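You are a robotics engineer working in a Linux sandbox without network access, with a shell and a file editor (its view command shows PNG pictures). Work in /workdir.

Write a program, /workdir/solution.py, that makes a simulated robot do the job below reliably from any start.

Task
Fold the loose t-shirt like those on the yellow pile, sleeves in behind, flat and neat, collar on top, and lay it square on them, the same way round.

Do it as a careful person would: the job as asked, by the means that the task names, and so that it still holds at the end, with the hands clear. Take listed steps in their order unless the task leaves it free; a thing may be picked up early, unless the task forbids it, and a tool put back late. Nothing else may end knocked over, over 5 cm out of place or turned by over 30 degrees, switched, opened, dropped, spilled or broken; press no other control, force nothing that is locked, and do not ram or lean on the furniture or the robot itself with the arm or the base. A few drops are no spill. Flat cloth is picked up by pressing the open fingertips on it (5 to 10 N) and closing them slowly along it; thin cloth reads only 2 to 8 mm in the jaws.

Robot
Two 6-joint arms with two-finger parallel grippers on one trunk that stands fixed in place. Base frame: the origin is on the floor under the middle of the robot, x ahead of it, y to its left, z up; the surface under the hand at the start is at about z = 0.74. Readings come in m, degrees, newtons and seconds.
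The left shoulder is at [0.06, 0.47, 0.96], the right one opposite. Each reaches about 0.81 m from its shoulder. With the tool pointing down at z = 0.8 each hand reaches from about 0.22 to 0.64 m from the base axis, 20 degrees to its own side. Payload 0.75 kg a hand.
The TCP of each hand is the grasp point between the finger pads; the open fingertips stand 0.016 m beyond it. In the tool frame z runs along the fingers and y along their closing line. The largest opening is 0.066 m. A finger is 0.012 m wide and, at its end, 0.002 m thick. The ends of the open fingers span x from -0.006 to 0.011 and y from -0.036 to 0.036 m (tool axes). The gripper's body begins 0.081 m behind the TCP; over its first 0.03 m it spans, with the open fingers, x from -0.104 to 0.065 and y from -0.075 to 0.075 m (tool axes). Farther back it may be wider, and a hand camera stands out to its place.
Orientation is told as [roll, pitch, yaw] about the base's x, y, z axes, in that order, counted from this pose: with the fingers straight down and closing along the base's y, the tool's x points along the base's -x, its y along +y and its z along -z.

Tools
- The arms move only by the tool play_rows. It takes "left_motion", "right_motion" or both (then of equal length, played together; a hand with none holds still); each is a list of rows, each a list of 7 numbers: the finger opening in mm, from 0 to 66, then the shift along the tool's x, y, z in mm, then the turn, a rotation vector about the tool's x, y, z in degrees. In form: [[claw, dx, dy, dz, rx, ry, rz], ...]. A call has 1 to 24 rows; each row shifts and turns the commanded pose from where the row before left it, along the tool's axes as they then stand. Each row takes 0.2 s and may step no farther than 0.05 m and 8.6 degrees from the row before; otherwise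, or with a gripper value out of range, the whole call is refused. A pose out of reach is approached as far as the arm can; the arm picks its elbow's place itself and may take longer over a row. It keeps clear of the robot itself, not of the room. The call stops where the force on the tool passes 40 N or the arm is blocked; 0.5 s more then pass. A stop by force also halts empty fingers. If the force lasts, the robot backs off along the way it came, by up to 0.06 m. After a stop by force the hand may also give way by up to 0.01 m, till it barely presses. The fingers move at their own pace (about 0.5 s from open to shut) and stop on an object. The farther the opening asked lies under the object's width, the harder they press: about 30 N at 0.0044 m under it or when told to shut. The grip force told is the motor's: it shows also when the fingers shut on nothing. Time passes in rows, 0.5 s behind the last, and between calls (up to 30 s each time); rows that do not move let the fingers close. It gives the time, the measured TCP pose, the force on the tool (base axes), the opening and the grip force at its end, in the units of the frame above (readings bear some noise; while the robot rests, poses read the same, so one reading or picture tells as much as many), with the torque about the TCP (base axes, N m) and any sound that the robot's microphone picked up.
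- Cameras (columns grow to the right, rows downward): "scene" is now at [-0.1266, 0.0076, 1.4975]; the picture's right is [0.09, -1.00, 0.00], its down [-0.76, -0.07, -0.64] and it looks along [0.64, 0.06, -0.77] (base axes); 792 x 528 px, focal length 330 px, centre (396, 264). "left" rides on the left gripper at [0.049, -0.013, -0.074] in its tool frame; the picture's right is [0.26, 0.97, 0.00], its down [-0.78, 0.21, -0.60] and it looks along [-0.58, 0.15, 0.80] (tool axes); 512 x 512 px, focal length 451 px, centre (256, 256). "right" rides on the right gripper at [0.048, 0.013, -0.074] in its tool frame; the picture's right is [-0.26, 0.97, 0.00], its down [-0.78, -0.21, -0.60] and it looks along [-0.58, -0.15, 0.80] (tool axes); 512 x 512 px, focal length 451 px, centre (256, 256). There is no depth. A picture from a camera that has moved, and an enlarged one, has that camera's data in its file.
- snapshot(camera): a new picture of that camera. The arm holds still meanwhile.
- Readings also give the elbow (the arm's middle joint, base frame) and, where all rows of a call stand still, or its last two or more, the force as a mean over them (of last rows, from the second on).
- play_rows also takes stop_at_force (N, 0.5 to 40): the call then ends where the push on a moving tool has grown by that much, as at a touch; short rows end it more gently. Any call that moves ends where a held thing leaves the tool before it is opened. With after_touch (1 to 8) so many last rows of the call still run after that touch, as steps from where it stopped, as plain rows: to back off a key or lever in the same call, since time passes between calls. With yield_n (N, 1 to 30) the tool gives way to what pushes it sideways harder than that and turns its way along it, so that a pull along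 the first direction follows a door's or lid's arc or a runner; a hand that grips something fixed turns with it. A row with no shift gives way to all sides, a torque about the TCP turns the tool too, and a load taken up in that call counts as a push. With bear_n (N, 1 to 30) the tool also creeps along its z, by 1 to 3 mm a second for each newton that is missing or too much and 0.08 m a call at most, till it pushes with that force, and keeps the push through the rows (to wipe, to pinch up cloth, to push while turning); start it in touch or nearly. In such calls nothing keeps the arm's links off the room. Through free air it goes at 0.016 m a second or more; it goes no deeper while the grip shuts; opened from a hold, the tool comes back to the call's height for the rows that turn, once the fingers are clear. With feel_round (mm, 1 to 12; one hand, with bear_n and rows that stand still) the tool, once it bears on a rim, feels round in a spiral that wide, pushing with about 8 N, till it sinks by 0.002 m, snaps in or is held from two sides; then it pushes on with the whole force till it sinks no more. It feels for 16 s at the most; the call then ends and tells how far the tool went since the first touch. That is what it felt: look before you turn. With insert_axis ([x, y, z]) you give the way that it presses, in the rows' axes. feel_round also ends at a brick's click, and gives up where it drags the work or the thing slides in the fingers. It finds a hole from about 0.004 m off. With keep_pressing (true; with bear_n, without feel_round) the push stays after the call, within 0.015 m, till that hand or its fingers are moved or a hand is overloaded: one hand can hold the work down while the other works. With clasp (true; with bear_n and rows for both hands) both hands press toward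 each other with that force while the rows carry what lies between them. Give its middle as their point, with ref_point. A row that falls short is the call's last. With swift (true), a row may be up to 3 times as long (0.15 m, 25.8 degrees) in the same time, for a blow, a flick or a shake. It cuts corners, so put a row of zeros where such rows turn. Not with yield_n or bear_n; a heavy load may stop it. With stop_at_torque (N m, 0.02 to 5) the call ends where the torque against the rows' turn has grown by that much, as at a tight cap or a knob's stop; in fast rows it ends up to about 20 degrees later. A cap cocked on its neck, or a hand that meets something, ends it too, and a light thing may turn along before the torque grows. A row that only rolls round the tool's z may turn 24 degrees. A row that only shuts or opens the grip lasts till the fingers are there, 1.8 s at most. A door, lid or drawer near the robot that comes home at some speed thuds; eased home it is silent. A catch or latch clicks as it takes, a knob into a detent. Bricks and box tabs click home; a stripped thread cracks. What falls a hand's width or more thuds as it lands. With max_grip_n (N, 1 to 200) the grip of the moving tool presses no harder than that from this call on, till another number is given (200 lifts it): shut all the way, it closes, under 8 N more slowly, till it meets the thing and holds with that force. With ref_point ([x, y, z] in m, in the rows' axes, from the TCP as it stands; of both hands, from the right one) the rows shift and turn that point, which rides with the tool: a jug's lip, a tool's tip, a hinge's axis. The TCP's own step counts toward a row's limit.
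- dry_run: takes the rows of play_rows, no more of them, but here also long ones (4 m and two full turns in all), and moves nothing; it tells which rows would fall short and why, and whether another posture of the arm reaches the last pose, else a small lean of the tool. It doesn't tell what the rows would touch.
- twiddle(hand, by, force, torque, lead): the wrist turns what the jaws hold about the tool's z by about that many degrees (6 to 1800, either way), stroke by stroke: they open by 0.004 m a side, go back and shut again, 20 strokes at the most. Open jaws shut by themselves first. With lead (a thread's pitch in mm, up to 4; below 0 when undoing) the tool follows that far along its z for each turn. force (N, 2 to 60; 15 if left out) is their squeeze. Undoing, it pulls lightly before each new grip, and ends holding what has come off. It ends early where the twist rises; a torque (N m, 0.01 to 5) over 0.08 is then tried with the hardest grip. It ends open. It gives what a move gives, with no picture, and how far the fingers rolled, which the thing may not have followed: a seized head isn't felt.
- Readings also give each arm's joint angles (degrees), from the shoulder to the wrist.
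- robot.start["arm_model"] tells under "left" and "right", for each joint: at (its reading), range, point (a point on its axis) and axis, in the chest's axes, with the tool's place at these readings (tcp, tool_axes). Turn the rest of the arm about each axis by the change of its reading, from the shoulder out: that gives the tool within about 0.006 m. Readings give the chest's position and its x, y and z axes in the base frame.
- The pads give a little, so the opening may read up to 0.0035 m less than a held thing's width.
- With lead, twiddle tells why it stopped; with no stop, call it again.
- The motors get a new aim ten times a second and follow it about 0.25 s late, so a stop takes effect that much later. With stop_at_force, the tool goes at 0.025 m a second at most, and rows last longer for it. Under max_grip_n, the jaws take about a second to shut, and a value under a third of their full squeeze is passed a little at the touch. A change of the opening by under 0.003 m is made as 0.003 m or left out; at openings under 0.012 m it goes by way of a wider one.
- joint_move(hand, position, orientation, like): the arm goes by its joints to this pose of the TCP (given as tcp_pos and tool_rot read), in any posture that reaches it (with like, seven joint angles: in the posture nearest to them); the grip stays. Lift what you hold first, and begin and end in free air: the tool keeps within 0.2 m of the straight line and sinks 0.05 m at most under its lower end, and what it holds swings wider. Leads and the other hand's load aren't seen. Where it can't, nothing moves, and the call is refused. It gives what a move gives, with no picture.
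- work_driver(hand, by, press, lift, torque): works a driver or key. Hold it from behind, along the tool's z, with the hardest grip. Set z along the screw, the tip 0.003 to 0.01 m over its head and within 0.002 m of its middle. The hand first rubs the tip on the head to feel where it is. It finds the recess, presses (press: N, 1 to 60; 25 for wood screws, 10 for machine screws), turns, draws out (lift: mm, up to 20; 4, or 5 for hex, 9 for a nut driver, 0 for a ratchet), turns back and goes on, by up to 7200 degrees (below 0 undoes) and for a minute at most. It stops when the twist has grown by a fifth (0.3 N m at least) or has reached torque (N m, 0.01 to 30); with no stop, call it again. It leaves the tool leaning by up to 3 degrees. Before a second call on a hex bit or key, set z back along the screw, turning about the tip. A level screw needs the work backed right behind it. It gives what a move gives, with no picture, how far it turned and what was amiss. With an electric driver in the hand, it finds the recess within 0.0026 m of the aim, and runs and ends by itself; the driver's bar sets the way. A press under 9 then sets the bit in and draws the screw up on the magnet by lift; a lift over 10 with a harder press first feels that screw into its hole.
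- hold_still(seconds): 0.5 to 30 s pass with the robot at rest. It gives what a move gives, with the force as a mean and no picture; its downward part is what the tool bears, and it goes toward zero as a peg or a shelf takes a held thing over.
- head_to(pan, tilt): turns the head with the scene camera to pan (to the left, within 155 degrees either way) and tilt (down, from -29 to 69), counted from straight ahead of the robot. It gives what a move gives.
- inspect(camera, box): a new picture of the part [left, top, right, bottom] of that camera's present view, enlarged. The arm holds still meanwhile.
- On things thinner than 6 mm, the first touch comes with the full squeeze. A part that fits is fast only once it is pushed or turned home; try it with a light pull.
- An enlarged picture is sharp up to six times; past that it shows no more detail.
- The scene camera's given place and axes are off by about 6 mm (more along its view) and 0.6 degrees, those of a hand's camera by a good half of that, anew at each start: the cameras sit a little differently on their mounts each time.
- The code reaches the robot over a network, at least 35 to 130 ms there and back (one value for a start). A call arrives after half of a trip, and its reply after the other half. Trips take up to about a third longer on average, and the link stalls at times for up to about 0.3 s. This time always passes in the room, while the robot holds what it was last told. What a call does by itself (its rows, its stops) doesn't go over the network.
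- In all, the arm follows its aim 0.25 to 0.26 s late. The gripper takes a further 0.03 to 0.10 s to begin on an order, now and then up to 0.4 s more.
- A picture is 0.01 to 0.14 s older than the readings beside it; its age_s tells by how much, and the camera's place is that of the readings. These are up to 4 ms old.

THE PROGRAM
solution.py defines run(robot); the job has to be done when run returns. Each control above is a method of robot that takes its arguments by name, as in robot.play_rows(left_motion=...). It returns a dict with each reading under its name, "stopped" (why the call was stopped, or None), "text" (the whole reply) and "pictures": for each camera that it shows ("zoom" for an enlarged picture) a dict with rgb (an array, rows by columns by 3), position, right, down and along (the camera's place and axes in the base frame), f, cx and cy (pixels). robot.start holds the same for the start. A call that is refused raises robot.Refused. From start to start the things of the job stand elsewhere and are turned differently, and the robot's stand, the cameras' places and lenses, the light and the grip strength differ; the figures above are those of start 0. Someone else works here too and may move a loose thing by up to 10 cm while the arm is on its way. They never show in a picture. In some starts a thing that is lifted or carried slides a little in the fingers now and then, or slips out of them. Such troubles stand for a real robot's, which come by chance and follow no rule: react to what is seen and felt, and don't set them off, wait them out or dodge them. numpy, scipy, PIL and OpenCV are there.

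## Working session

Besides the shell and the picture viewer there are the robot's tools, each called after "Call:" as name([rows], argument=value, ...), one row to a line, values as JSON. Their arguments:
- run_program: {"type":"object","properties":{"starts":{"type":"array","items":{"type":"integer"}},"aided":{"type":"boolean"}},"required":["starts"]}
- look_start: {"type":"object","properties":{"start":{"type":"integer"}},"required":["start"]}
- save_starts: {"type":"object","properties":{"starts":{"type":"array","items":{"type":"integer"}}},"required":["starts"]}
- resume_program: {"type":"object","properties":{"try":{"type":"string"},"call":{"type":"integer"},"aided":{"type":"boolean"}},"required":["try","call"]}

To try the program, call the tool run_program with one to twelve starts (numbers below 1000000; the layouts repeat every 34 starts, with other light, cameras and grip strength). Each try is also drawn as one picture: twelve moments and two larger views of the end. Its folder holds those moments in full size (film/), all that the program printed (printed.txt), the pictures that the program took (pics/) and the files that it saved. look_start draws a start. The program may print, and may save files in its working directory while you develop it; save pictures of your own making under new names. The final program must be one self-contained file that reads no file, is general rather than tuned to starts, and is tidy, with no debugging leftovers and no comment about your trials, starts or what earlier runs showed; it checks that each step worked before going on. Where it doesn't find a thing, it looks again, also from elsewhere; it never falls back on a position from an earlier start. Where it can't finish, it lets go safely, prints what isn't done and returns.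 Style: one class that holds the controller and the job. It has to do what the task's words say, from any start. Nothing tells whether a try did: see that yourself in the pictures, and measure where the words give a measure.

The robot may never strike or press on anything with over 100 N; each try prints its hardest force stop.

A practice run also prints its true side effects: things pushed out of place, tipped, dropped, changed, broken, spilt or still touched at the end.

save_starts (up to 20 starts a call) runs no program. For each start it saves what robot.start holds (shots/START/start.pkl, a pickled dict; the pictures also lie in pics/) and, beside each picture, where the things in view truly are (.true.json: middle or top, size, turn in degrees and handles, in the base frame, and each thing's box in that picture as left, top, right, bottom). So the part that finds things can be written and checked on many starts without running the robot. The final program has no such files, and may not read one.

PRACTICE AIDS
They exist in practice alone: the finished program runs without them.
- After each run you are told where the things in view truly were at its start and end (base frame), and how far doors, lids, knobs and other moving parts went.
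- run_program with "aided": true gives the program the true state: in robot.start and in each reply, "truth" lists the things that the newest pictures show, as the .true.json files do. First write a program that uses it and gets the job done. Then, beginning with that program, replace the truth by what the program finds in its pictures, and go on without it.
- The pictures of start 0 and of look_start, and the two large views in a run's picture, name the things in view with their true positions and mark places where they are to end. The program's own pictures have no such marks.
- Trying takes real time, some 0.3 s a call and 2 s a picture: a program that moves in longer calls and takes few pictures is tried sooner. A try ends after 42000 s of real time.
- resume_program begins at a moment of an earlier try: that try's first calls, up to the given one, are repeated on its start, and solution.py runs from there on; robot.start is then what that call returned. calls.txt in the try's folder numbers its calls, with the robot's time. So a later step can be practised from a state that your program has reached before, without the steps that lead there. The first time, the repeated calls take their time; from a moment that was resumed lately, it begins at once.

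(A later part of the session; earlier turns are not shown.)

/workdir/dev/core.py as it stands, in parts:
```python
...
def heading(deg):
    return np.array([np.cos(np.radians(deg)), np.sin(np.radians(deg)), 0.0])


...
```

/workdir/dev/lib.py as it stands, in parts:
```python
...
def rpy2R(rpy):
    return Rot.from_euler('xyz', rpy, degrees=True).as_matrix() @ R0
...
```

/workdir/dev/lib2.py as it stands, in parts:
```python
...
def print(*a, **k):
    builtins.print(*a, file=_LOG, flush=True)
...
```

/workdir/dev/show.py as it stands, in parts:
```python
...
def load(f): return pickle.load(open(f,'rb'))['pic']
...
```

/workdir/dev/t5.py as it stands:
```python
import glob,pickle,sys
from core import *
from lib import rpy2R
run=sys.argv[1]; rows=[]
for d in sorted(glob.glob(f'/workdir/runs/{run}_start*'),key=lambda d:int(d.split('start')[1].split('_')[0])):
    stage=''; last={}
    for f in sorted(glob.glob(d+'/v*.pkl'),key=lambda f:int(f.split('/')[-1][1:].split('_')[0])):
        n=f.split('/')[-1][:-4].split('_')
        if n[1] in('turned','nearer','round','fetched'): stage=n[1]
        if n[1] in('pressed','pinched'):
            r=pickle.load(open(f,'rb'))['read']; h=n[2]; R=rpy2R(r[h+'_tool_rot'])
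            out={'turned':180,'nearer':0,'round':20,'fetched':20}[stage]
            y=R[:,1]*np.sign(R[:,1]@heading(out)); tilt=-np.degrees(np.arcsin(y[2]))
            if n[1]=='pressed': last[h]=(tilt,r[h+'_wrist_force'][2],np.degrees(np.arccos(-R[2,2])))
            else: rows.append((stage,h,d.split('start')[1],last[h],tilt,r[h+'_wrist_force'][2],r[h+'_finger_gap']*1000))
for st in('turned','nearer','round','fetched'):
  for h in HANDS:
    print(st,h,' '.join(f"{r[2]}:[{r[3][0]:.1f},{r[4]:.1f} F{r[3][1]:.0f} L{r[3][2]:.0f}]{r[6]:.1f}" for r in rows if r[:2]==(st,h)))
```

Call:
run_program(starts=[0,1,2,3,4,5,6,7,8,9,10,11], aided=true)

```text
start 0: the program ran to its end; ended at 206 s after 112 calls; force stops 0; side effects: kid pile was pushed out of place; picture: runs/008_start0/film.png
truly, at the start (base frame, m): loose t-shirt middle [0.479, 0.049, 0.742], its own corners (two of the hem, then the upper outer ends) [[0.263, -0.138, 0.742], [0.234, 0.194, 0.742], [0.572, 0.31, 0.743], [0.616, -0.193, 0.743]], the middle of its top edge [0.681, 0.066, 0.742], 100% lying open; folded t-shirt middle [0.484, 0.467, 0.792], turned -77.0 degrees; folded t-shirt middle [0.49, 0.464, 0.771], turned -76.0 degrees
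truly, at the end (base frame, m): loose t-shirt middle [0.384, -0.13, 0.751], its own corners (two of the hem, then the upper outer ends) [[0.29, -0.143, 0.746], [0.302, -0.186, 0.744], [0.33, -0.105, 0.746], [0.375, -0.188, 0.756]], the middle of its top edge [0.28, -0.171, 0.742], 28% lying open; watch strap box middle [0.328, -0.442, 0.748], turned -86.0 degrees; earphone box middle [0.428, -0.442, 0.748], turned -95.0 degrees; folded t-shirt middle [0.38, 0.21, 0.792], turned -101.0 degrees; folded t-shirt middle [0.382, 0.196, 0.771], turned -100.0 degrees; kraft mailer left inner wall middle [0.343, -0.587, 0.741], turned to 0.0 degrees (shut 90.0, open 0.0); folded t-shirt middle [0.388, 0.202, 0.75], turned -102.0 degrees; kraft mailer left wall top middle [0.343, -0.618, 0.741], turned to 0.0 degrees (shut 90.0, open 0.0); kraft mailer left outer wall middle [0.343, -0.65, 0.741], turned to -0.0 degrees (shut 90.0, open 0.0); kraft mailer left front ear middle [0.257, -0.656, 0.741], turned to -0.0 degrees (shut 90.0, open 0.0); kraft mailer left back ear middle [0.429, -0.656, 0.741], turned to 0.0 degrees (shut 90.0, open 0.0)
truly, parts that move: kraft mailer left inner wall turns from 90 (shut) to 0 (open) degrees: 0 at the start, 0 to 0 on the way, 0 at the end; kraft mailer left wall top turns from 90 (shut) to 0 (open) degrees: 0 at the start, 0 to 0 on the way, 0 at the end; kraft mailer left outer wall turns from 90 (shut) to 0 (open) degrees: -0 at the start, -0 to -0 on the way, -0 at the end; kraft mailer left front ear turns from 90 (shut) to 0 (open) degrees: -0 at the start, -0 to -0 on the way, -0 at the end; kraft mailer left back ear turns from 90 (shut) to 0 (open) degrees: 0 at the start, 0 to 0 on the way, 0 at the end

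start 1: the program ran to its end; ended at 197 s after 105 calls; force stops 0; side effects: none; picture: runs/008_start1/film.png
truly, at the start (base frame, m): loose t-shirt middle [0.479, 0.049, 0.742], its own corners (two of the hem, then the upper outer ends) [[0.263, -0.138, 0.742], [0.234, 0.194, 0.742], [0.572, 0.31, 0.743], [0.616, -0.193, 0.743]], the middle of its top edge [0.681, 0.066, 0.742], 100% lying open; folded t-shirt middle [0.481, 0.433, 0.792], turned -86.0 degrees; folded t-shirt middle [0.487, 0.43, 0.771], turned -85.0 degrees; watch strap box middle [0.328, -0.442, 0.748], turned -86.0 degrees; earphone box middle [0.428, -0.442, 0.748], turned -95.0 degrees; folded t-shirt middle [0.493, 0.434, 0.75], turned -88.0 degrees
truly, at the end (base frame, m): loose t-shirt middle [0.436, 0.381, 0.797], its own corners (two of the hem, then the upper outer ends) [[0.495, 0.296, 0.749], [0.469, 0.259, 0.756], [0.421, 0.3, 0.752], [0.39, 0.511, 0.742]], the middle of its top edge [0.541, 0.438, 0.804], 34% lying open; watch strap box middle [0.328, -0.442, 0.748], turned -86.0 degrees; folded t-shirt middle [0.47, 0.427, 0.792], turned -83.0 degrees; earphone box middle [0.428, -0.442, 0.748], turned -95.0 degrees; folded t-shirt middle [0.477, 0.429, 0.771], turned -81.0 degrees; folded t-shirt middle [0.481, 0.426, 0.75], turned -84.0 degrees; kraft mailer left inner wall middle [0.343, -0.587, 0.741], turned to 0.0 degrees (shut 90.0, open 0.0); kraft mailer left wall top middle [0.343, -0.618, 0.741], turned to 0.0 degrees (shut 90.0, open 0.0)
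truly, parts that move: kraft mailer left inner wall turns from 90 (shut) to 0 (open) degrees: 0 at the start, 0 to 0 on the way, 0 at the end; kraft mailer left wall top turns from 90 (shut) to 0 (open) degrees: 0 at the start, 0 to 0 on the way, 0 at the end

start 2: the program ran to its end; ended at 200 s after 109 calls; force stops 0; side effects: kid pile was pushed out of place; picture: runs/008_start2/film.png
truly, at the start (base frame, m): loose t-shirt middle [0.479, 0.049, 0.742], its own corners (two of the hem, then the upper outer ends) [[0.263, -0.138, 0.742], [0.234, 0.194, 0.742], [0.572, 0.31, 0.743], [0.616, -0.193, 0.743]], the middle of its top edge [0.681, 0.066, 0.742], 100% lying open; folded t-shirt middle [0.478, 0.44, 0.792], turned -89.0 degrees; folded t-shirt middle [0.485, 0.434, 0.771], turned -88.0 degrees; watch strap box middle [0.328, -0.442, 0.748], turned -86.0 degrees; earphone box middle [0.428, -0.442, 0.748], turned -95.0 degrees; folded t-shirt middle [0.487, 0.438, 0.75], turned -91.0 degrees
truly, at the end (base frame, m): loose t-shirt middle [0.384, -0.133, 0.751], its own corners (two of the hem, then the upper outer ends) [[0.287, -0.176, 0.744], [0.333, -0.231, 0.746], [0.344, -0.111, 0.745], [0.379, -0.171, 0.757]], the middle of its top edge [0.289, -0.177, 0.742], 28% lying open; watch strap box middle [0.328, -0.442, 0.748], turned -86.0 degrees; earphone box middle [0.428, -0.442, 0.748], turned -95.0 degrees; folded t-shirt middle [0.376, 0.191, 0.792], turned -101.0 degrees; folded t-shirt middle [0.378, 0.176, 0.771], turned -100.0 degrees; folded t-shirt middle [0.385, 0.183, 0.75], turned -102.0 degrees; kraft mailer left inner wall middle [0.343, -0.587, 0.741], turned to 0.0 degrees (shut 90.0,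 open 0.0); kraft mailer left wall top middle [0.343, -0.618, 0.741], turned to 0.0 degrees (shut 90.0, open 0.0); kraft mailer left outer wall middle [0.343, -0.65, 0.741], turned to -0.0 degrees (shut 90.0, open 0.0); kraft mailer left front ear middle [0.257, -0.656, 0.741], turned to -0.0 degrees (shut 90.0, open 0.0)
truly, parts that move: kraft mailer left inner wall turns from 90 (shut) to 0 (open) degrees: 0 at the start, 0 to 0 on the way, 0 at the end; kraft mailer left wall top turns from 90 (shut) to 0 (open) degrees: 0 at the start, 0 to 0 on the way, 0 at the end; kraft mailer left outer wall turns from 90 (shut) to 0 (open) degrees: -0 at the start, -0 to -0 on the way, -0 at the end; kraft mailer left front ear turns from 90 (shut) to 0 (open) degrees: -0 at the start, -0 to -0 on the way, -0 at the end; kraft mailer left back ear turns from 90 (shut) to 0 (open) degrees: 0 at the start, 0 to 0 on the way, 0 at the end

start 3: the program ran to its end; ended at 176 s after 106 calls; force stops 0; side effects: none; picture: runs/008_start3/film.png
truly, at the start (base frame, m): loose t-shirt middle [0.479, 0.049, 0.742], its own corners (two of the hem, then the upper outer ends) [[0.263, -0.138, 0.742], [0.234, 0.194, 0.742], [0.572, 0.31, 0.743], [0.616, -0.193, 0.743]], the middle of its top edge [0.681, 0.066, 0.742], 100% lying open; folded t-shirt middle [0.472, 0.479, 0.792], turned -103.0 degrees; folded t-shirt middle [0.473, 0.466, 0.771], turned -102.0 degrees
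truly, at the end (base frame, m): loose t-shirt middle [0.45, 0.453, 0.801], its own corners (two of the hem, then the upper outer ends) [[0.493, 0.358, 0.748], [0.393, 0.311, 0.742], [0.483, 0.476, 0.816], [0.447, 0.591, 0.767]], the middle of its top edge [0.58, 0.458, 0.804], 34% lying open; watch strap box middle [0.328, -0.442, 0.748], turned -86.0 degrees; folded t-shirt middle [0.503, 0.478, 0.792], turned -110.0 degrees; earphone box middle [0.428, -0.442, 0.748], turned -95.0 degrees; folded t-shirt middle [0.503, 0.469, 0.771], turned -108.0 degrees; folded t-shirt middle [0.51, 0.475, 0.75], turned -111.0 degrees; kraft mailer left inner wall middle [0.343, -0.587, 0.741], turned to 0.0 degrees (shut 90.0, open 0.0); kraft mailer left wall top middle [0.343, -0.618, 0.741], turned to 0.0 degrees (shut 90.0, open 0.0)
truly, parts that move: kraft mailer left inner wall turns from 90 (shut) to 0 (open) degrees: 0 at the start, 0 to 0 on the way, 0 at the end; kraft mailer left wall top turns from 90 (shut) to 0 (open) degrees: 0 at the start, 0 to 0 on the way, 0 at the end

start 4: the program ran to its end; ended at 131 s after 92 calls; force stops 0; side effects: none; picture: runs/008_start4/film.png
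truly, at the start (base frame, m): loose t-shirt middle [0.479, 0.049, 0.742], its own corners (two of the hem, then the upper outer ends) [[0.263, -0.138, 0.742], [0.234, 0.194, 0.742], [0.572, 0.31, 0.743], [0.616, -0.193, 0.743]], the middle of its top edge [0.681, 0.066, 0.742], 100% lying open; folded t-shirt middle [0.431, 0.459, 0.792], turned -110.0 degrees; folded t-shirt middle [0.431, 0.45, 0.771], turned -108.0 degrees; folded t-shirt middle [0.438, 0.456, 0.75], turned -111.0 degrees
truly, at the end (base frame, m): loose t-shirt middle [0.466, 0.021, 0.747], its own corners (two of the hem, then the upper outer ends) [[0.246, -0.008, 0.753], [0.249, 0.046, 0.759], [0.566, 0.009, 0.75], [0.581, 0.062, 0.762]], the middle of its top edge [0.665, 0.021, 0.742], 54% lying open; watch strap box middle [0.328, -0.442, 0.748], turned -86.0 degrees; folded t-shirt middle [0.431, 0.459, 0.792], turned -110.0 degrees; folded t-shirt middle [0.431, 0.45, 0.771], turned -108.0 degrees; earphone box middle [0.428, -0.442, 0.748], turned -95.0 degrees; folded t-shirt middle [0.438, 0.456, 0.75], turned -111.0 degrees
truly, parts that move: kraft mailer left inner wall turns from 90 (shut) to 0 (open) degrees: 0 at the start, 0 to 0 on the way, 0 at the end; kraft mailer left wall top turns from 90 (shut) to 0 (open) degrees: 0 at the start, 0 to 0 on the way, 0 at the end

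start 5: the program ran to its end; ended at 165 s after 106 calls; force stops 0; side effects: none; picture: runs/008_start5/film.png
truly, at the start (base frame, m): loose t-shirt middle [0.479, 0.049, 0.742], its own corners (two of the hem, then the upper outer ends) [[0.263, -0.138, 0.742], [0.234, 0.194, 0.742], [0.572, 0.31, 0.743], [0.616, -0.193, 0.743]], the middle of its top edge [0.681, 0.066, 0.742], 100% lying open; watch strap box middle [0.328, -0.442, 0.748], turned -86.0 degrees; folded t-shirt middle [0.441, 0.445, 0.792], turned -90.0 degrees; earphone box middle [0.428, -0.442, 0.748], turned -95.0 degrees; folded t-shirt middle [0.448, 0.439, 0.771], turned -89.0 degrees
truly, at the end (base frame, m): loose t-shirt middle [0.383, 0.422, 0.802], its own corners (two of the hem, then the upper outer ends) [[0.405, 0.346, 0.75], [0.363, 0.3, 0.755], [0.365, 0.421, 0.811], [0.37, 0.501, 0.813]], the middle of its top edge [0.515, 0.483, 0.804], 35% lying open; folded t-shirt middle [0.421, 0.467, 0.792], turned -83.0 degrees; folded t-shirt middle [0.427, 0.467, 0.771], turned -82.0 degrees; folded t-shirt middle [0.432, 0.469, 0.75], turned -84.0 degrees; watch strap box middle [0.328, -0.442, 0.748], turned -86.0 degrees; earphone box middle [0.428, -0.442, 0.748], turned -95.0 degrees; kraft mailer left inner wall middle [0.343, -0.587, 0.741], turned to 0.0 degrees (shut 90.0, open 0.0)
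truly, parts that move: kraft mailer left inner wall turns from 90 (shut) to 0 (open) degrees: 0 at the start, 0 to 0 on the way, 0 at the end; kraft mailer left wall top turns from 90 (shut) to 0 (open) degrees: 0 at the start, 0 to 0 on the way, 0 at the end; kraft mailer left back ear turns from 90 (shut) to 0 (open) degrees: 0 at the start, 0 to 0 on the way, 0 at the end; kraft mailer left outer wall turns from 90 (shut) to 0 (open) degrees: -0 at the start, -0 to -0 on the way, -0 at the end; kraft mailer left lid wing turns from 90 (shut) to 0 (open) degrees: 0 at the start, 0 to 0 on the way, 0 at the end

start 6: the program ran to its end; ended at 182 s after 114 calls; force stops 1, the hardest at 57 N; side effects: kid pile was pushed out of place; picture: runs/008_start6/film.png
truly, at the start (base frame, m): loose t-shirt middle [0.479, 0.049, 0.742], its own corners (two of the hem, then the upper outer ends) [[0.263, -0.138, 0.742], [0.234, 0.194, 0.742], [0.572, 0.31, 0.743], [0.616, -0.193, 0.743]], the middle of its top edge [0.681, 0.066, 0.742], 100% lying open; folded t-shirt middle [0.506, 0.451, 0.792], turned -89.0 degrees; folded t-shirt middle [0.513, 0.446, 0.771], turned -88.0 degrees; folded t-shirt middle [0.516, 0.45, 0.75], turned -90.0 degrees; watch strap box middle [0.328, -0.442, 0.748], turned -86.0 degrees; earphone box middle [0.428, -0.442, 0.748], turned -95.0 degrees
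truly, at the end (base frame, m): loose t-shirt middle [0.38, -0.137, 0.751], its own corners (two of the hem, then the upper outer ends) [[0.285, -0.161, 0.744], [0.311, -0.229, 0.746], [0.335, -0.107, 0.751], [0.369, -0.167, 0.754]], the middle of its top edge [0.276, -0.172, 0.742], 28% lying open; watch strap box middle [0.328, -0.442, 0.748], turned -86.0 degrees; earphone box middle [0.428, -0.442, 0.748], turned -95.0 degrees; folded t-shirt middle [0.378, 0.199, 0.792], turned -100.0 degrees; folded t-shirt middle [0.38, 0.185, 0.771], turned -99.0 degrees; folded t-shirt middle [0.386, 0.19, 0.75], turned -101.0 degrees; kraft mailer left inner wall middle [0.343, -0.587, 0.741], turned to 0.0 degrees (shut 90.0, open 0.0); kraft mailer left wall top middle [0.343, -0.618, 0.741], turned to 0.0 degrees (shut 90.0, open 0.0); kraft mailer left outer wall middle [0.343, -0.65, 0.741], turned to -0.0 degrees (shut 90.0, open 0.0); kraft mailer left front ear middle [0.257, -0.656, 0.741], turned to -0.0 degrees (shut 90.0, open 0.0); kraft mailer left back ear middle [0.429, -0.656, 0.741], turned to 0.0 degrees (shut 90.0, open 0.0)
truly, parts that move: kraft mailer left inner wall turns from 90 (shut) to 0 (open) degrees: 0 at the start, 0 to 0 on the way, 0 at the end; kraft mailer left wall top turns from 90 (shut) to 0 (open) degrees: 0 at the start, 0 to 0 on the way, 0 at the end; kraft mailer left outer wall turns from 90 (shut) to 0 (open) degrees: -0 at the start, -0 to -0 on the way, -0 at the end; kraft mailer left front ear turns from 90 (shut) to 0 (open) degrees: -0 at the start, -0 to -0 on the way, -0 at the end; kraft mailer left back ear turns from 90 (shut) to 0 (open) degrees: 0 at the start, 0 to 0 on the way, 0 at the end

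start 7: the program ran to its end; ended at 187 s after 105 calls; force stops 0; side effects: none; picture: runs/008_start7/film.png
truly, at the start (base frame, m): loose t-shirt middle [0.479, 0.049, 0.742], its own corners (two of the hem, then the upper outer ends) [[0.263, -0.137, 0.742], [0.234, 0.194, 0.742], [0.572, 0.31, 0.743], [0.616, -0.193, 0.743]], the middle of its top edge [0.681, 0.066, 0.742], 100% lying open; folded t-shirt middle [0.507, 0.448, 0.792], turned -90.0 degrees; folded t-shirt middle [0.513, 0.441, 0.771], turned -89.0 degrees; folded t-shirt middle [0.516, 0.445, 0.75], turned -92.0 degrees; earphone box middle [0.428, -0.442, 0.748], turned -95.0 degrees; watch strap box middle [0.328, -0.442, 0.748], turned -86.0 degrees
truly, at the end (base frame, m): loose t-shirt middle [0.453, 0.43, 0.794], its own corners (two of the hem, then the upper outer ends) [[0.526, 0.354, 0.742], [0.423, 0.314, 0.754], [0.441, 0.36, 0.793], [0.447, 0.558, 0.741]], the middle of its top edge [0.591, 0.474, 0.804], 36% lying open; watch strap box middle [0.328, -0.442, 0.748], turned -86.0 degrees; folded t-shirt middle [0.513, 0.465, 0.792], turned -89.0 degrees; earphone box middle [0.428, -0.442, 0.748], turned -95.0 degrees; folded t-shirt middle [0.519, 0.46, 0.771], turned -88.0 degrees; folded t-shirt middle [0.523, 0.463, 0.75], turned -90.0 degrees; kraft mailer left inner wall middle [0.343, -0.587, 0.741], turned to 0.0 degrees (shut 90.0, open 0.0); kraft mailer left wall top middle [0.343, -0.618, 0.741], turned to 0.0 degrees (shut 90.0, open 0.0)
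truly, parts that move: kraft mailer left inner wall turns from 90 (shut) to 0 (open) degrees: 0 at the start, 0 to 0 on the way, 0 at the end; kraft mailer left wall top turns from 90 (shut) to 0 (open) degrees: 0 at the start, 0 to 0 on the way, 0 at the end; kraft mailer left back ear turns from 90 (shut) to 0 (open) degrees: 0 at the start, 0 to 0 on the way, 0 at the end

start 8: the program ran to its end; ended at 125 s after 93 calls; force stops 0; side effects: none; picture: runs/008_start8/film.png
truly, at the start (base frame, m): loose t-shirt middle [0.479, 0.049, 0.742], its own corners (two of the hem, then the upper outer ends) [[0.263, -0.137, 0.742], [0.234, 0.194, 0.742], [0.572, 0.31, 0.743], [0.616, -0.193, 0.743]], the middle of its top edge [0.681, 0.066, 0.742], 100% lying open; folded t-shirt middle [0.478, 0.449, 0.792], turned -75.0 degrees; folded t-shirt middle [0.484, 0.445, 0.771], turned -74.0 degrees; folded t-shirt middle [0.488, 0.455, 0.75], turned -77.0 degrees; earphone box middle [0.428, -0.442, 0.748], turned -95.0 degrees; watch strap box middle [0.328, -0.442, 0.748], turned -86.0 degrees
truly, at the end (base frame, m): loose t-shirt middle [0.474, -0.005, 0.746], its own corners (two of the hem, then the upper outer ends) [[0.264, -0.027, 0.754], [0.252, 0.012, 0.757], [0.589, -0.026, 0.755], [0.608, 0.036, 0.753]], the middle of its top edge [0.67, 0.013, 0.742], 52% lying open; watch strap box middle [0.328, -0.442, 0.748], turned -86.0 degrees; earphone box middle [0.428, -0.442, 0.748], turned -95.0 degrees
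truly, parts that move: kraft mailer left inner wall turns from 90 (shut) to 0 (open) degrees: 0 at the start, 0 to 0 on the way, 0 at the end; kraft mailer left wall top turns from 90 (shut) to 0 (open) degrees: 0 at the start, 0 to 0 on the way, 0 at the end

start 9: the program ran to its end; ended at 115 s after 93 calls; force stops 0; side effects: none; picture: runs/008_start9/film.png
truly, at the start (base frame, m): loose t-shirt middle [0.479, 0.049, 0.742], its own corners (two of the hem, then the upper outer ends) [[0.263, -0.138, 0.742], [0.234, 0.194, 0.742], [0.572, 0.31, 0.743], [0.616, -0.193, 0.743]], the middle of its top edge [0.681, 0.066, 0.742], 100% lying open; folded t-shirt middle [0.433, 0.446, 0.792], turned -80.0 degrees; folded t-shirt middle [0.44, 0.445, 0.771], turned -79.0 degrees; folded t-shirt middle [0.444, 0.452, 0.75], turned -81.0 degrees
truly, at the end (base frame, m): loose t-shirt middle [0.449, -0.019, 0.747], its own corners (two of the hem, then the upper outer ends) [[0.667, -0.012, 0.755], [0.668, -0.063, 0.751], [0.34, 0.025, 0.751], [0.34, -0.041, 0.754]], the middle of its top edge [0.25, -0.007, 0.742], 52% lying open; watch strap box middle [0.328, -0.442, 0.748], turned -86.0 degrees; earphone box middle [0.428, -0.442, 0.748], turned -95.0 degrees; folded t-shirt middle [0.433, 0.446, 0.792], turned -80.0 degrees; folded t-shirt middle [0.44, 0.445, 0.771], turned -79.0 degrees; folded t-shirt middle [0.444, 0.452, 0.75], turned -81.0 degrees
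truly, parts that move: kraft mailer left inner wall turns from 90 (shut) to 0 (open) degrees: 0 at the start, 0 to 0 on the way, 0 at the end; kraft mailer left wall top turns from 90 (shut) to 0 (open) degrees: 0 at the start, 0 to 0 on the way, 0 at the end

start 10: the program ran to its end; ended at 162 s after 111 calls; force stops 0; side effects: kid pile was pushed out of place; picture: runs/008_start10/film.png
truly, at the start (base frame, m): loose t-shirt middle [0.479, 0.049, 0.742], its own corners (two of the hem, then the upper outer ends) [[0.263, -0.138, 0.742], [0.234, 0.194, 0.742], [0.572, 0.31, 0.743], [0.616, -0.193, 0.743]], the middle of its top edge [0.681, 0.066, 0.742], 100% lying open; folded t-shirt middle [0.405, 0.447, 0.792], turned -65.0 degrees; folded t-shirt middle [0.411, 0.438, 0.771], turned -64.0 degrees; folded t-shirt middle [0.413, 0.447, 0.75], turned -67.0 degrees; watch strap box middle [0.328, -0.442, 0.748], turned -86.0 degrees
truly, at the end (base frame, m): loose t-shirt middle [0.393, -0.133, 0.751], its own corners (two of the hem, then the upper outer ends) [[0.295, -0.165, 0.744], [0.312, -0.2, 0.747], [0.374, -0.12, 0.747], [0.374, -0.168, 0.757]], the middle of its top edge [0.291, -0.162, 0.742], 28% lying open; watch strap box middle [0.328, -0.442, 0.748], turned -86.0 degrees; earphone box middle [0.428, -0.442, 0.748], turned -95.0 degrees; folded t-shirt middle [0.384, 0.213, 0.792], turned -102.0 degrees; folded t-shirt middle [0.386, 0.198, 0.771], turned -101.0 degrees; folded t-shirt middle [0.392, 0.205, 0.75], turned -103.0 degrees; kraft mailer left inner wall middle [0.343, -0.587, 0.741], turned to 0.0 degrees (shut 90.0, open 0.0); kraft mailer left wall top middle [0.343, -0.618, 0.741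], turned to 0.0 degrees (shut 90.0, open 0.0); kraft mailer left outer wall middle [0.343, -0.65, 0.741], turned to -0.0 degrees (shut 90.0, open 0.0); kraft mailer left front ear middle [0.257, -0.656, 0.741], turned to -0.0 degrees (shut 90.0, open 0.0); kraft mailer left back ear middle [0.429, -0.656, 0.741], turned to 0.0 degrees (shut 90.0, open 0.0)
truly, parts that move: kraft mailer left inner wall turns from 90 (shut) to 0 (open) degrees: 0 at the start, 0 to 0 on the way, 0 at the end; kraft mailer left wall top turns from 90 (shut) to 0 (open) degrees: 0 at the start, 0 to 0 on the way, 0 at the end; kraft mailer left outer wall turns from 90 (shut) to 0 (open) degrees: -0 at the start, -0 to -0 on the way, -0 at the end; kraft mailer left front ear turns from 90 (shut) to 0 (open) degrees: -0 at the start, -0 to -0 on the way, -0 at the end; kraft mailer left back ear turns from 90 (shut) to 0 (open) degrees: 0 at the start, 0 to 0 on the way, 0 at the end

start 11: the program ran to its end; ended at 206 s after 113 calls; force stops 1, the hardest at 53 N; side effects: none; picture: runs/008_start11/film.png
truly, at the start (base frame, m): loose t-shirt middle [0.479, 0.049, 0.742], its own corners (two of the hem, then the upper outer ends) [[0.263, -0.137, 0.742], [0.234, 0.194, 0.742], [0.572, 0.31, 0.743], [0.616, -0.193, 0.743]], the middle of its top edge [0.681, 0.066, 0.742], 100% lying open; watch strap box middle [0.328, -0.442, 0.748], turned -86.0 degrees; earphone box middle [0.428, -0.442, 0.748], turned -95.0 degrees
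truly, at the end (base frame, m): loose t-shirt middle [0.434, 0.504, 0.819], its own corners (two of the hem, then the upper outer ends) [[0.518, 0.537, 0.804], [0.466, 0.52, 0.804], [0.466, 0.52, 0.832], [0.424, 0.578, 0.831]], the middle of its top edge [0.558, 0.492, 0.804], 27% lying open; folded t-shirt middle [0.474, 0.493, 0.792], turned -91.0 degrees; watch strap box middle [0.328, -0.442, 0.748], turned -86.0 degrees; folded t-shirt middle [0.479, 0.488, 0.771], turned -90.0 degrees; earphone box middle [0.428, -0.442, 0.748], turned -95.0 degrees; folded t-shirt middle [0.481, 0.491, 0.75], turned -91.0 degrees; kraft mailer left inner wall middle [0.343, -0.587, 0.741], turned to 0.0 degrees (shut 90.0, open 0.0); kraft mailer left wall top middle [0.343, -0.618, 0.741], turned to 0.0 degrees (shut 90.0, open 0.0)
truly, parts that move: kraft mailer left inner wall turns from 90 (shut) to 0 (open) degrees: 0 at the start, 0 to 0 on the way, 0 at the end; kraft mailer left wall top turns from 90 (shut) to 0 (open) degrees: 0 at the start, 0 to 0 on the way, 0 at the end
```

```bash
cd /workdir/runs; for s in 0 1 2 3 4 5 6 7 8 9 10 11; do echo "--- $s"; grep -E '^(start|excess|far|miss|packet|strip|solution.Unf|Unfin|no border|[A-Za-z.]*Error)|stopped|Unfinished' 008_start$s/log.txt | cut -c1-170; done
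```

```text
--- 0
start 0 A 0.22 (0.034, 0.044) (0.045, 0.055) 0.9
excess [13.1  5.4] [244.7 248.7]
excess [10.3  3.3] [244.7 248.7]
excess [ 3.2 -0.8] [244.7 248.7]
excess [16.3 17.6] [184.6 166.8]
excess [13.1  6.5] [184.6 166.8]
excess [ 5.4 -1.2] [184.6 166.8]
strip [ 0.341 -0.167 85.689] [  4.4  84.8  -4.4 -84.8 421.  -93.4 421.3  93.2]
strip [0.26  0.011 1.401] [  1.5  77.6  -1.5 -77.6 423.5 -90.6 428.2  90.7]
far 41 0.3169760403873451 drag 0.08308582908319029 length 0.3882894986326189
packet [0.47  0.026 1.05 ] [-102.6   84.1 -103.8  -84.3  100.2  -94.   106.2   94.1]
packet [ 0.393 -0.123 26.232] [ -99.5   94.7 -120.4  -94.7  102.1  -83.9  117.8   83.9]
no border left
no border left
    raise Unfinished("the fingers got no hold of the cloth")
<run_path>.Unfinished: the fingers got no hold of the cloth
--- 1
start 1 B 0.17 (0.04, 0.05) (0.045, 0.055) 0.9
excess [25.1  9.1] [242.6 249.1]
excess [13.7 -0.1] [242.6 249.1]
excess [ 1.6 -6.9] [242.6 249.1]
excess [25.1 12.5] [172.4 167.7]
excess [11.7  3.8] [172.4 167.7]
excess [ 2.29  -0.741] [172.4 167.7]
strip [ 0.358 -0.19  89.261] [  0.3  84.   -0.3 -84.  421.1 -91.6 424.2  91.6]
strip [ 0.279 -0.033 -4.054] [ -0.1  87.4   0.1 -87.4 439.1 -83.3 435.2  83.4]
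far 40 0.3540136866526281 drag 0.052219412568819734 length 0.3926865246681342
packet [ 0.55  -0.054 -5.511] [-103.    86.6 -100.9  -86.7  108.4  -85.6   95.4   85.6]
packet [ 0.374 -0.138 -2.085] [-102.6   87.  -101.9  -87.   109.4  -86.8   95.1   86.8]
miss [0.399 0.248] [0.384 0.257] [25.7 -3.2]
miss [0.399 0.248] [0.406 0.245] [0.461 0.314]
--- 2
start 2 A 0.2 (0.034, 0.044) (0.052, 0.063) 0.9
excess [14.4  7.8] [251.8 255. ]
excess [ 2.696 -1.921] [251.8 255. ]
excess [17.  10.9] [188.3 177.2]
excess [9.8 1.2] [188.3 177.2]
excess [-4.1  0.2] [188.3 177.2]
strip [ 0.355 -0.19  88.79 ] [  1.8  85.6  -1.8 -85.6 430.3 -99.7 429.4  99.5]
strip [0.248 0.011 1.206] [  2.4  83.1  -2.4 -83.1 428.3 -95.5 431.   95.4]
far 42 0.3278461803703274 drag 0.07774221442899065 length 0.3938840731673734
packet [ 0.478  0.014 -2.193] [-104.3   88.9 -104.3  -88.5  112.9  -99.4   95.7   98.9]
packet [ 0.385 -0.116 16.854] [-111.6   86.1  -98.5  -86.4  104.   -95.4  106.1   95.7]
    raise Unfinished("the fingers got no hold of the cloth")
<run_path>.Unfinished: the fingers got no hold of the cloth
--- 3
start 3 B 0.14 (0.04, 0.05) (0.052, 0.063) 0.9
excess [4.8 2.4] [245.5 253.2]
excess [ 5.9 -0.7] [245.5 253.2]
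excess [ 6.7 -1.2] [245.5 253.2]
excess [22.3 18.8] [184.4 168.9]
excess [13.8  2.8] [184.4 168.9]
excess [-0.857 -2.694] [184.4 168.9]
strip [ 0.355 -0.168 87.63 ] [  4.1  85.   -4.1 -85.  429.2 -95.3 433.2  95.2]
strip [ 0.26  -0.039  1.111] [  5.7  91.2  -5.7 -91.2 426.2 -81.  450.9  80.7]
far 40 0.38655671744058484 drag 0.027211080314311964 length 0.40207202166873274
packet [ 0.561 -0.043  4.531] [-103.4   88.9 -100.   -89.   127.6  -88.5   75.7   88.6]
packet [ 0.373 -0.14   0.943] [-105.5   89.9  -99.5  -89.8  118.6  -90.    86.4   90. ]
miss [0.356 0.202] [0.34  0.214] [26.2 -8.4]
miss [0.356 0.202] [0.362 0.2  ] [0.967 0.084]
--- 4
start 4 A 0.22 (0.034, 0.044) (0.038, 0.048) 0.9
excess [5.5 0.6] [250.1 253.3]
excess [ 6.5 -0.1] [250.1 253.3]
excess [3.8 0.3] [250.1 253.3]
excess [25.5 -0.5] [187.4 176.9]
excess [11.4  6. ] [187.4 176.9]
excess [ 1.504 -0.812] [187.4 176.9]
strip [ 0.368 -0.184 90.804] [  1.5  88.3  -1.5 -88.3 426.6 -97.7 431.4  97.7]
strip [0.242 0.021 2.679] [  4.   85.3  -4.  -85.3 425.8 -93.8 436.9  93.9]
no border left
no border left
no border left
    raise Unfinished("the fingers got no hold of the cloth")
<run_path>.Unfinished: the fingers got no hold of the cloth
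--- 5
start 5 B 0.17 (0.04, 0.05) (0.038, 0.048) 0.9
  #17 n=7 l:[0.281 0.143 0.74 ] e=[ 6 -6  9] F=[-2  1  6] g=28.5 r:[ 0.382 -0.186  0.74 ] e=[5 5 9] F=[ 0 -1  1] g=28.5 stopped in row 2 (right hand): the held thing left
excess [6.1 1.3] [251.5 254.5]
excess [6.3 0.7] [251.5 254.5]
excess [4.  0.9] [251.5 254.5]
excess [11.2  4.6] [184.4 179.6]
excess [-5.2  2.7] [184.4 179.6]
strip [ 0.366 -0.19  89.09 ] [ -1.2  90.8   1.2 -90.8 427.9 -96.  430.8  96.1]
strip [ 0.263 -0.01  -4.539] [ -0.   93.2   0.  -93.2 438.  -86.6 437.5  86.6]
far 40 0.3494611397013656 drag 0.0621312124252838 length 0.3985256787423722
packet [ 0.541 -0.039 -0.977] [-112.3   88.5 -113.1  -88.4  114.7  -91.7  110.7   91.7]
packet [ 0.372 -0.134  0.296] [-112.2   87.5 -113.5  -87.5  114.8  -92.1  110.8   92. ]
miss [0.355 0.207] [0.32  0.205] [42.3  9.1]
miss [0.355 0.207] [0.357 0.201] [5.2 5.9]
--- 6
start 6 A 0.2 (0.034, 0.044) (0.045, 0.055) 1.8
  #17 n=7 l:[0.272 0.152 0.741] e=[ 4 -5 10] F=[-1  1  4] g=23.1 r:[ 0.373 -0.183  0.741] e=[ 5  5 10] F=[-2 -2  4] g=24.2 stopped in row 3 (left hand): the held thing le
excess [10.   2.6] [242.8 250.8]
excess [9.6 1.1] [242.8 250.8]
excess [ 2.598 -2.779] [242.8 250.8]
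excess [11.3 20. ] [184.8 168.4]
excess [ 9. 11.] [184.8 168.4]
excess [5.5 5. ] [184.8 168.4]
strip [ 0.325 -0.178 83.092] [  2.   84.7  -2.  -84.7 426.3 -96.8 431.2  96.8]
strip [0.256 0.002 1.196] [  4.8  83.   -4.8 -83.  421.2 -89.4 433.8  89.5]
  #63 n=9 l:[0.274 0.076 0.751] e=[ 2 -5 18] F=[ 0 -1  2] g=42.9 r:[ 0.273 -0.056  0.747] e=[ 4  5 15] F=[ 0 -4  6] g=39.6 stopped in row 1 (left hand): the force on the 
far 44 0.34463427806544455 drag 0.05718692409637072 length 0.3901998356337802
packet [ 0.495  0.009 -5.103] [-110.1   91.5  -92.9  -91.7  100.2  -95.4  102.8   95.6]
packet [ 0.383 -0.134 19.785] [-108.9  100.2 -109.2 -100.2  111.1  -95.7  106.9   95.7]
    raise Unfinished("the fingers got no hold of the cloth")
<run_path>.Unfinished: the fingers got no hold of the cloth
--- 7
start 7 B 0.14 (0.04, 0.05) (0.045, 0.055) 1.8
excess [7.2 5.5] [246.7 255.6]
excess [ 6.5 -1. ] [246.7 255.6]
excess [ 2.  -4.4] [246.7 255.6]
excess [13.1 11.7] [182.6 167.8]
excess [7.4 6.1] [182.6 167.8]
excess [-3.9  2.5] [182.6 167.8]
strip [ 0.351 -0.178 87.477] [ -0.5  82.1   0.5 -82.1 430.4 -98.7 437.5  99. ]
strip [ 0.264 -0.04   0.014] [  5.3  91.9  -5.3 -91.9 437.9 -83.2 451.5  83.1]
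far 39 0.3828639779108341 drag 0.03463116545322198 length 0.406000232028539
packet [ 0.565 -0.038  3.042] [-108.5   95.1 -107.2  -95.   118.5  -97.1   97.3   97. ]
packet [ 0.374 -0.138 -0.142] [-108.8   95.4 -107.3  -95.3  116.5  -99.1   99.6   99. ]
miss [0.362 0.207] [0.344 0.206] [25.1  5.2]
miss [0.362 0.207] [0.366 0.204] [3.2 2.2]
--- 8
start 8 A 0.22 (0.034, 0.044) (0.052, 0.063) 1.8
  #17 n=7 l:[0.286 0.15  0.741] e=[ 5 -6 10] F=[-2  1  8] g=27.7 r:[ 0.386 -0.181  0.741] e=[ 4  5 10] F=[1 2 5] g=28.5 stopped in row 2 (right hand): the held thing left
excess [13.5  7.6] [241.9 239. ]
excess [7.2 2.6] [241.9 239. ]
excess [ 2.825 -0.953] [241.9 239. ]
excess [26.4 13.1] [180.8 172.6]
excess [15.9 -3.8] [180.8 172.6]
excess [  3.2 -11.4] [180.8 172.6]
strip [ 0.364 -0.187 89.461] [ -6.   83.7   6.  -83.7 419.9 -98.6 423.1  99.1]
strip [0.234 0.    2.181] [ -5.2  79.4   5.2 -79.4 418.4 -92.2 415.1  92.4]
no border left
no border left
no border left
    raise Unfinished("the fingers got no hold of the cloth")
<run_path>.Unfinished: the fingers got no hold of the cloth
--- 9
start 9 B 0.17 (0.04, 0.05) (0.052, 0.063) 1.8
  #17 n=7 l:[0.268 0.171 0.741] e=[ 2 -3 10] F=[ 1 -1  5] g=23.8 r:[ 0.368 -0.171  0.741] e=[ 2  5 10] F=[-3 -1  4] g=23.8 stopped in row 3 (left hand): the held thing le
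excess [7.1 4.1] [246.  256.4]
excess [6.8 3.6] [246.  256.4]
excess [ 3.4 -0.7] [246.  256.4]
excess [14.9  7.7] [185.3 176.8]
excess [12.2  2.5] [185.3 176.8]
excess [-2.001 -0.743] [185.3 176.8]
strip [ 0.362 -0.184 88.575] [ -1.8  88.7   1.8 -88.7 429.3 -95.4 431.6  95.5]
strip [ 0.23  -0.009 -2.397] [ -0.7  92.8   0.7 -92.8 429.2 -85.5 429.4  85.5]
no border right
    raise Unfinished("the fingers got no hold of the cloth")
<run_path>.Unfinished: the fingers got no hold of the cloth
--- 10
start 10 A 0.2 (0.034, 0.044) (0.038, 0.048) 1.8
excess [9.1 2.1] [250.4 252.1]
excess [7.4 0.4] [250.4 252.1]
excess [3.4 1.4] [250.4 252.1]
excess [21.2 10.6] [186.1 174.2]
excess [5.  2.9] [186.1 174.2]
excess [-1.726  0.274] [186.1 174.2]
strip [ 0.361 -0.186 88.047] [  1.1  84.9  -1.1 -84.9 428.8 -99.3 429.1  99.2]
strip [0.259 0.005 2.731] [  2.3  82.2  -2.3 -82.2 425.1 -95.2 433.4  95.3]
far 40 0.33103431111859793 drag 0.07359305126795912 length 0.39251513502348384
packet [0.487 0.011 0.006] [-108.9   86.7 -100.1  -86.5  111.3 -100.6   97.8  100.4]
packet [ 0.39  -0.128 15.711] [-110.2  100.1 -104.8 -100.4  115.7  -89.7   99.4   90. ]
    raise Unfinished("the fingers got no hold of the cloth")
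<run_path>.Unfinished: the fingers got no hold of the cloth
--- 11
start 11 B 0.14 (0.04, 0.05) (0.038, 0.048) 1.8
  #17 n=7 l:[0.272 0.135 0.74 ] e=[ 4 -7  9] F=[-2  1  4] g=28.5 r:[ 0.375 -0.193  0.742] e=[ 5  5 11] F=[0 1 2] g=28.2 stopped in row 2 (left hand): the held thing left 
excess [4.1 6.6] [251.9 252.3]
excess [4.2 2.7] [251.9 252.3]
excess [2.015 1.684] [251.9 252.3]
excess [12.9 11.4] [182.7 176.6]
excess [ 9.2 10.1] [182.7 176.6]
excess [-0.9 12.3] [182.7 176.6]
strip [ 0.307 -0.179 76.148] [  0.9  93.3  -0.9 -93.3 422.8 -92.1 427.4  92.1]
strip [ 0.257 -0.027 -0.454] [  4.   88.5  -4.  -88.5 425.3 -89.4 442.6  89.4]
  #66 n=5 l:[0.259 0.05  0.745] e=[ 3 -4 13] F=[ 0 -2  3] g=50.4 r:[ 0.27  -0.101  0.75 ] e=[ 5  3 18] F=[ 1 -2  5] g=49.8 stopped in row 5 (right hand): the force on the
far 36 0.37385189970179533 drag 0.03426931690491136 length 0.3968753253266371
packet [ 0.537 -0.023  0.532] [ -98.4   91.5 -106.5  -91.8  124.2  -89.4   80.8   89.7]
packet [ 0.376 -0.137  3.512] [-101.8   93.3 -104.9  -93.6  120.8  -89.4   85.9   89.7]
miss [0.355 0.204] [0.337 0.212] [27.7 -4.6]
miss [0.355 0.204] [0.366 0.203] [-2.798 -1.189]
```

```bash
cd /workdir/dev; python3 t5.py 008 >/dev/null; python3 - <<'E'
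import glob,pickle
from core import *
from lib import rpy2R
for d in sorted(glob.glob('/workdir/runs/008_start*'),key=lambda d:int(d.split('start')[1])):
    stage=''; last={}; txt={}
    for f in sorted(glob.glob(d+'/v*.pkl'),key=lambda f:int(f.split('/')[-1][1:].split('_')[0])):
        n=f.split('/')[-1][:-4].split('_')
        if n[1] in('turned','nearer','round','fetched'): stage=n[1]
        if n[1] in('pressed','pinched'):
            r=pickle.load(open(f,'rb'))['read']; h=n[2]; R=rpy2R(r[h+'_tool_rot']); sid=int(d.split('start')[1])
            out={'turned':180,'nearer':0,'round':180,'fetched':0 if sid%2 else 180}[stage]
            y=R[:,1]*np.sign(R[:,1]@heading(out)); tilt=-np.degrees(np.arcsin(y[2]))
            if n[1]=='pressed': last[h]=(tilt,r[h+'_wrist_force'][2])
            else: txt.setdefault(stage[:3]+h[0].upper(),[]).append(f"{last[h][0]:.1f}/F{last[h][1]:.0f}>{r[h+'_finger_gap']*1000:.1f}")
    print(d.split('start')[1],' | '.join(k+' '+' '.join(v) for k,v in txt.items()))
E
```

```text
0 turL 1.3/F5>2.1 | turR 1.2/F13>2.4 | neaL 1.2/F6>1.8 | neaR 1.1/F8>2.4 | rouL 2.4/F21>8.0 | rouR 2.3/F18>3.5 | fetL 2.5/F3>0.0 4.0/F1>0.0 1.5/F2>0.0 5.5/F2>0.0 | fetR 2.2/F7>7.3
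1 turL 0.9/F1>2.5 | turR 1.7/F8>2.8 | neaL 1.4/F2>2.5 | neaR 1.0/F6>2.5 | rouL 1.8/F2>2.2 | rouR 2.4/F12>8.1 | fetL 2.3/F3>6.2 | fetR 2.1/F13>7.0
2 turL 1.6/F12>2.5 | turR 1.2/F7>2.7 | neaL 1.4/F5>2.0 | neaR 1.2/F9>2.5 | rouL 2.2/F13>4.3 | rouR 2.2/F15>7.7 | fetL 2.3/F2>0.0 3.5/F2>0.0 1.2/F2>0.0 5.2/F1>0.0 | fetR 2.1/F3>4.5
3 turL 1.2/F17>2.6 | turR 1.7/F12>3.2 | neaL 1.1/F12>2.3 | neaR 1.4/F9>2.6 | rouL 2.3/F11>2.6 | rouR 2.2/F15>3.2 | fetL 1.9/F8>8.4 | fetR 2.1/F13>8.7
4 turL 1.6/F12>2.6 | turR 2.0/F12>3.2 | neaL 0.9/F6>2.2 | neaR 1.3/F8>0.0 2.8/F18>2.3 | rouL 1.6/F10>0.0 3.5/F6>0.0 0.9/F1>0.0 5.1/F6>0.0 | rouR -1.0/F30>0.0 3.2/F2>1.6
5 turL 1.4/F9>2.9 | turR 1.3/F12>3.4 | neaL 1.6/F6>2.1 | neaR 1.0/F7>2.5 | rouL 2.0/F8>8.9 | rouR 2.4/F11>3.8 | fetL 2.4/F2>3.4 | fetR 1.8/F4>3.6
6 turL 2.3/F16>2.4 | turR 2.4/F13>3.1 | neaL 2.1/F6>2.2 | neaR 1.8/F8>2.2 | rouL 3.1/F30>1.3 | rouR 3.6/F26>3.5 | fetL 3.1/F3>0.0 4.7/F2>0.0 2.1/F2>0.0 6.2/F1>0.0 | fetR 3.2/F7>7.5
7 turL 2.0/F14>2.6 | turR 2.4/F7>2.6 | neaL 1.9/F8>2.3 | neaR 1.9/F2>2.6 | rouL 3.0/F15>1.8 | rouR 3.3/F11>8.3 | fetL 3.0/F6>3.9 | fetR 2.9/F9>3.1
8 turL 2.3/F9>3.0 | turR 2.3/F11>2.5 | neaL 2.4/F14>1.7 | neaR 2.0/F7>2.5 | rouL 2.2/F1>0.0 4.0/F2>0.0 1.6/F1>0.0 5.6/F2>0.0 | rouR 2.3/F2>0.0 4.3/F1>0.0 1.5/F3>0.0 5.9/F2>0.0
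9 turL 2.1/F17>2.2 | turR 2.1/F14>2.4 | neaL 2.2/F9>1.9 | neaR 1.7/F8>2.4 | rouL 1.9/F2>0.0 3.9/F2>0.0 1.2/F2>0.0 5.4/F2>0.0 | rouR 3.0/F1>0.0 4.6/F1>0.0 1.7/F2>0.0 6.0/F2>0.0
10 turL 2.4/F17>2.4 | turR 2.2/F8>3.4 | neaL 1.6/F7>2.8 | neaR 2.2/F6>2.7 | rouL 3.4/F14>4.5 | rouR 3.1/F11>4.5 | fetL 3.4/F2>0.0 5.0/F3>0.0 2.5/F3>0.0 6.5/F2>0.0 | fetR 2.7/F3>2.4
11 turL 2.1/F15>2.4 | turR 2.4/F11>3.0 | neaL 2.2/F7>0.0 3.9/F11>2.7 | neaR 1.9/F11>2.4 | rouL 2.5/F3>3.0 | rouR 3.3/F5>3.6 | fetL 3.0/F1>7.2 | fetR 2.2/F14>4.2
```

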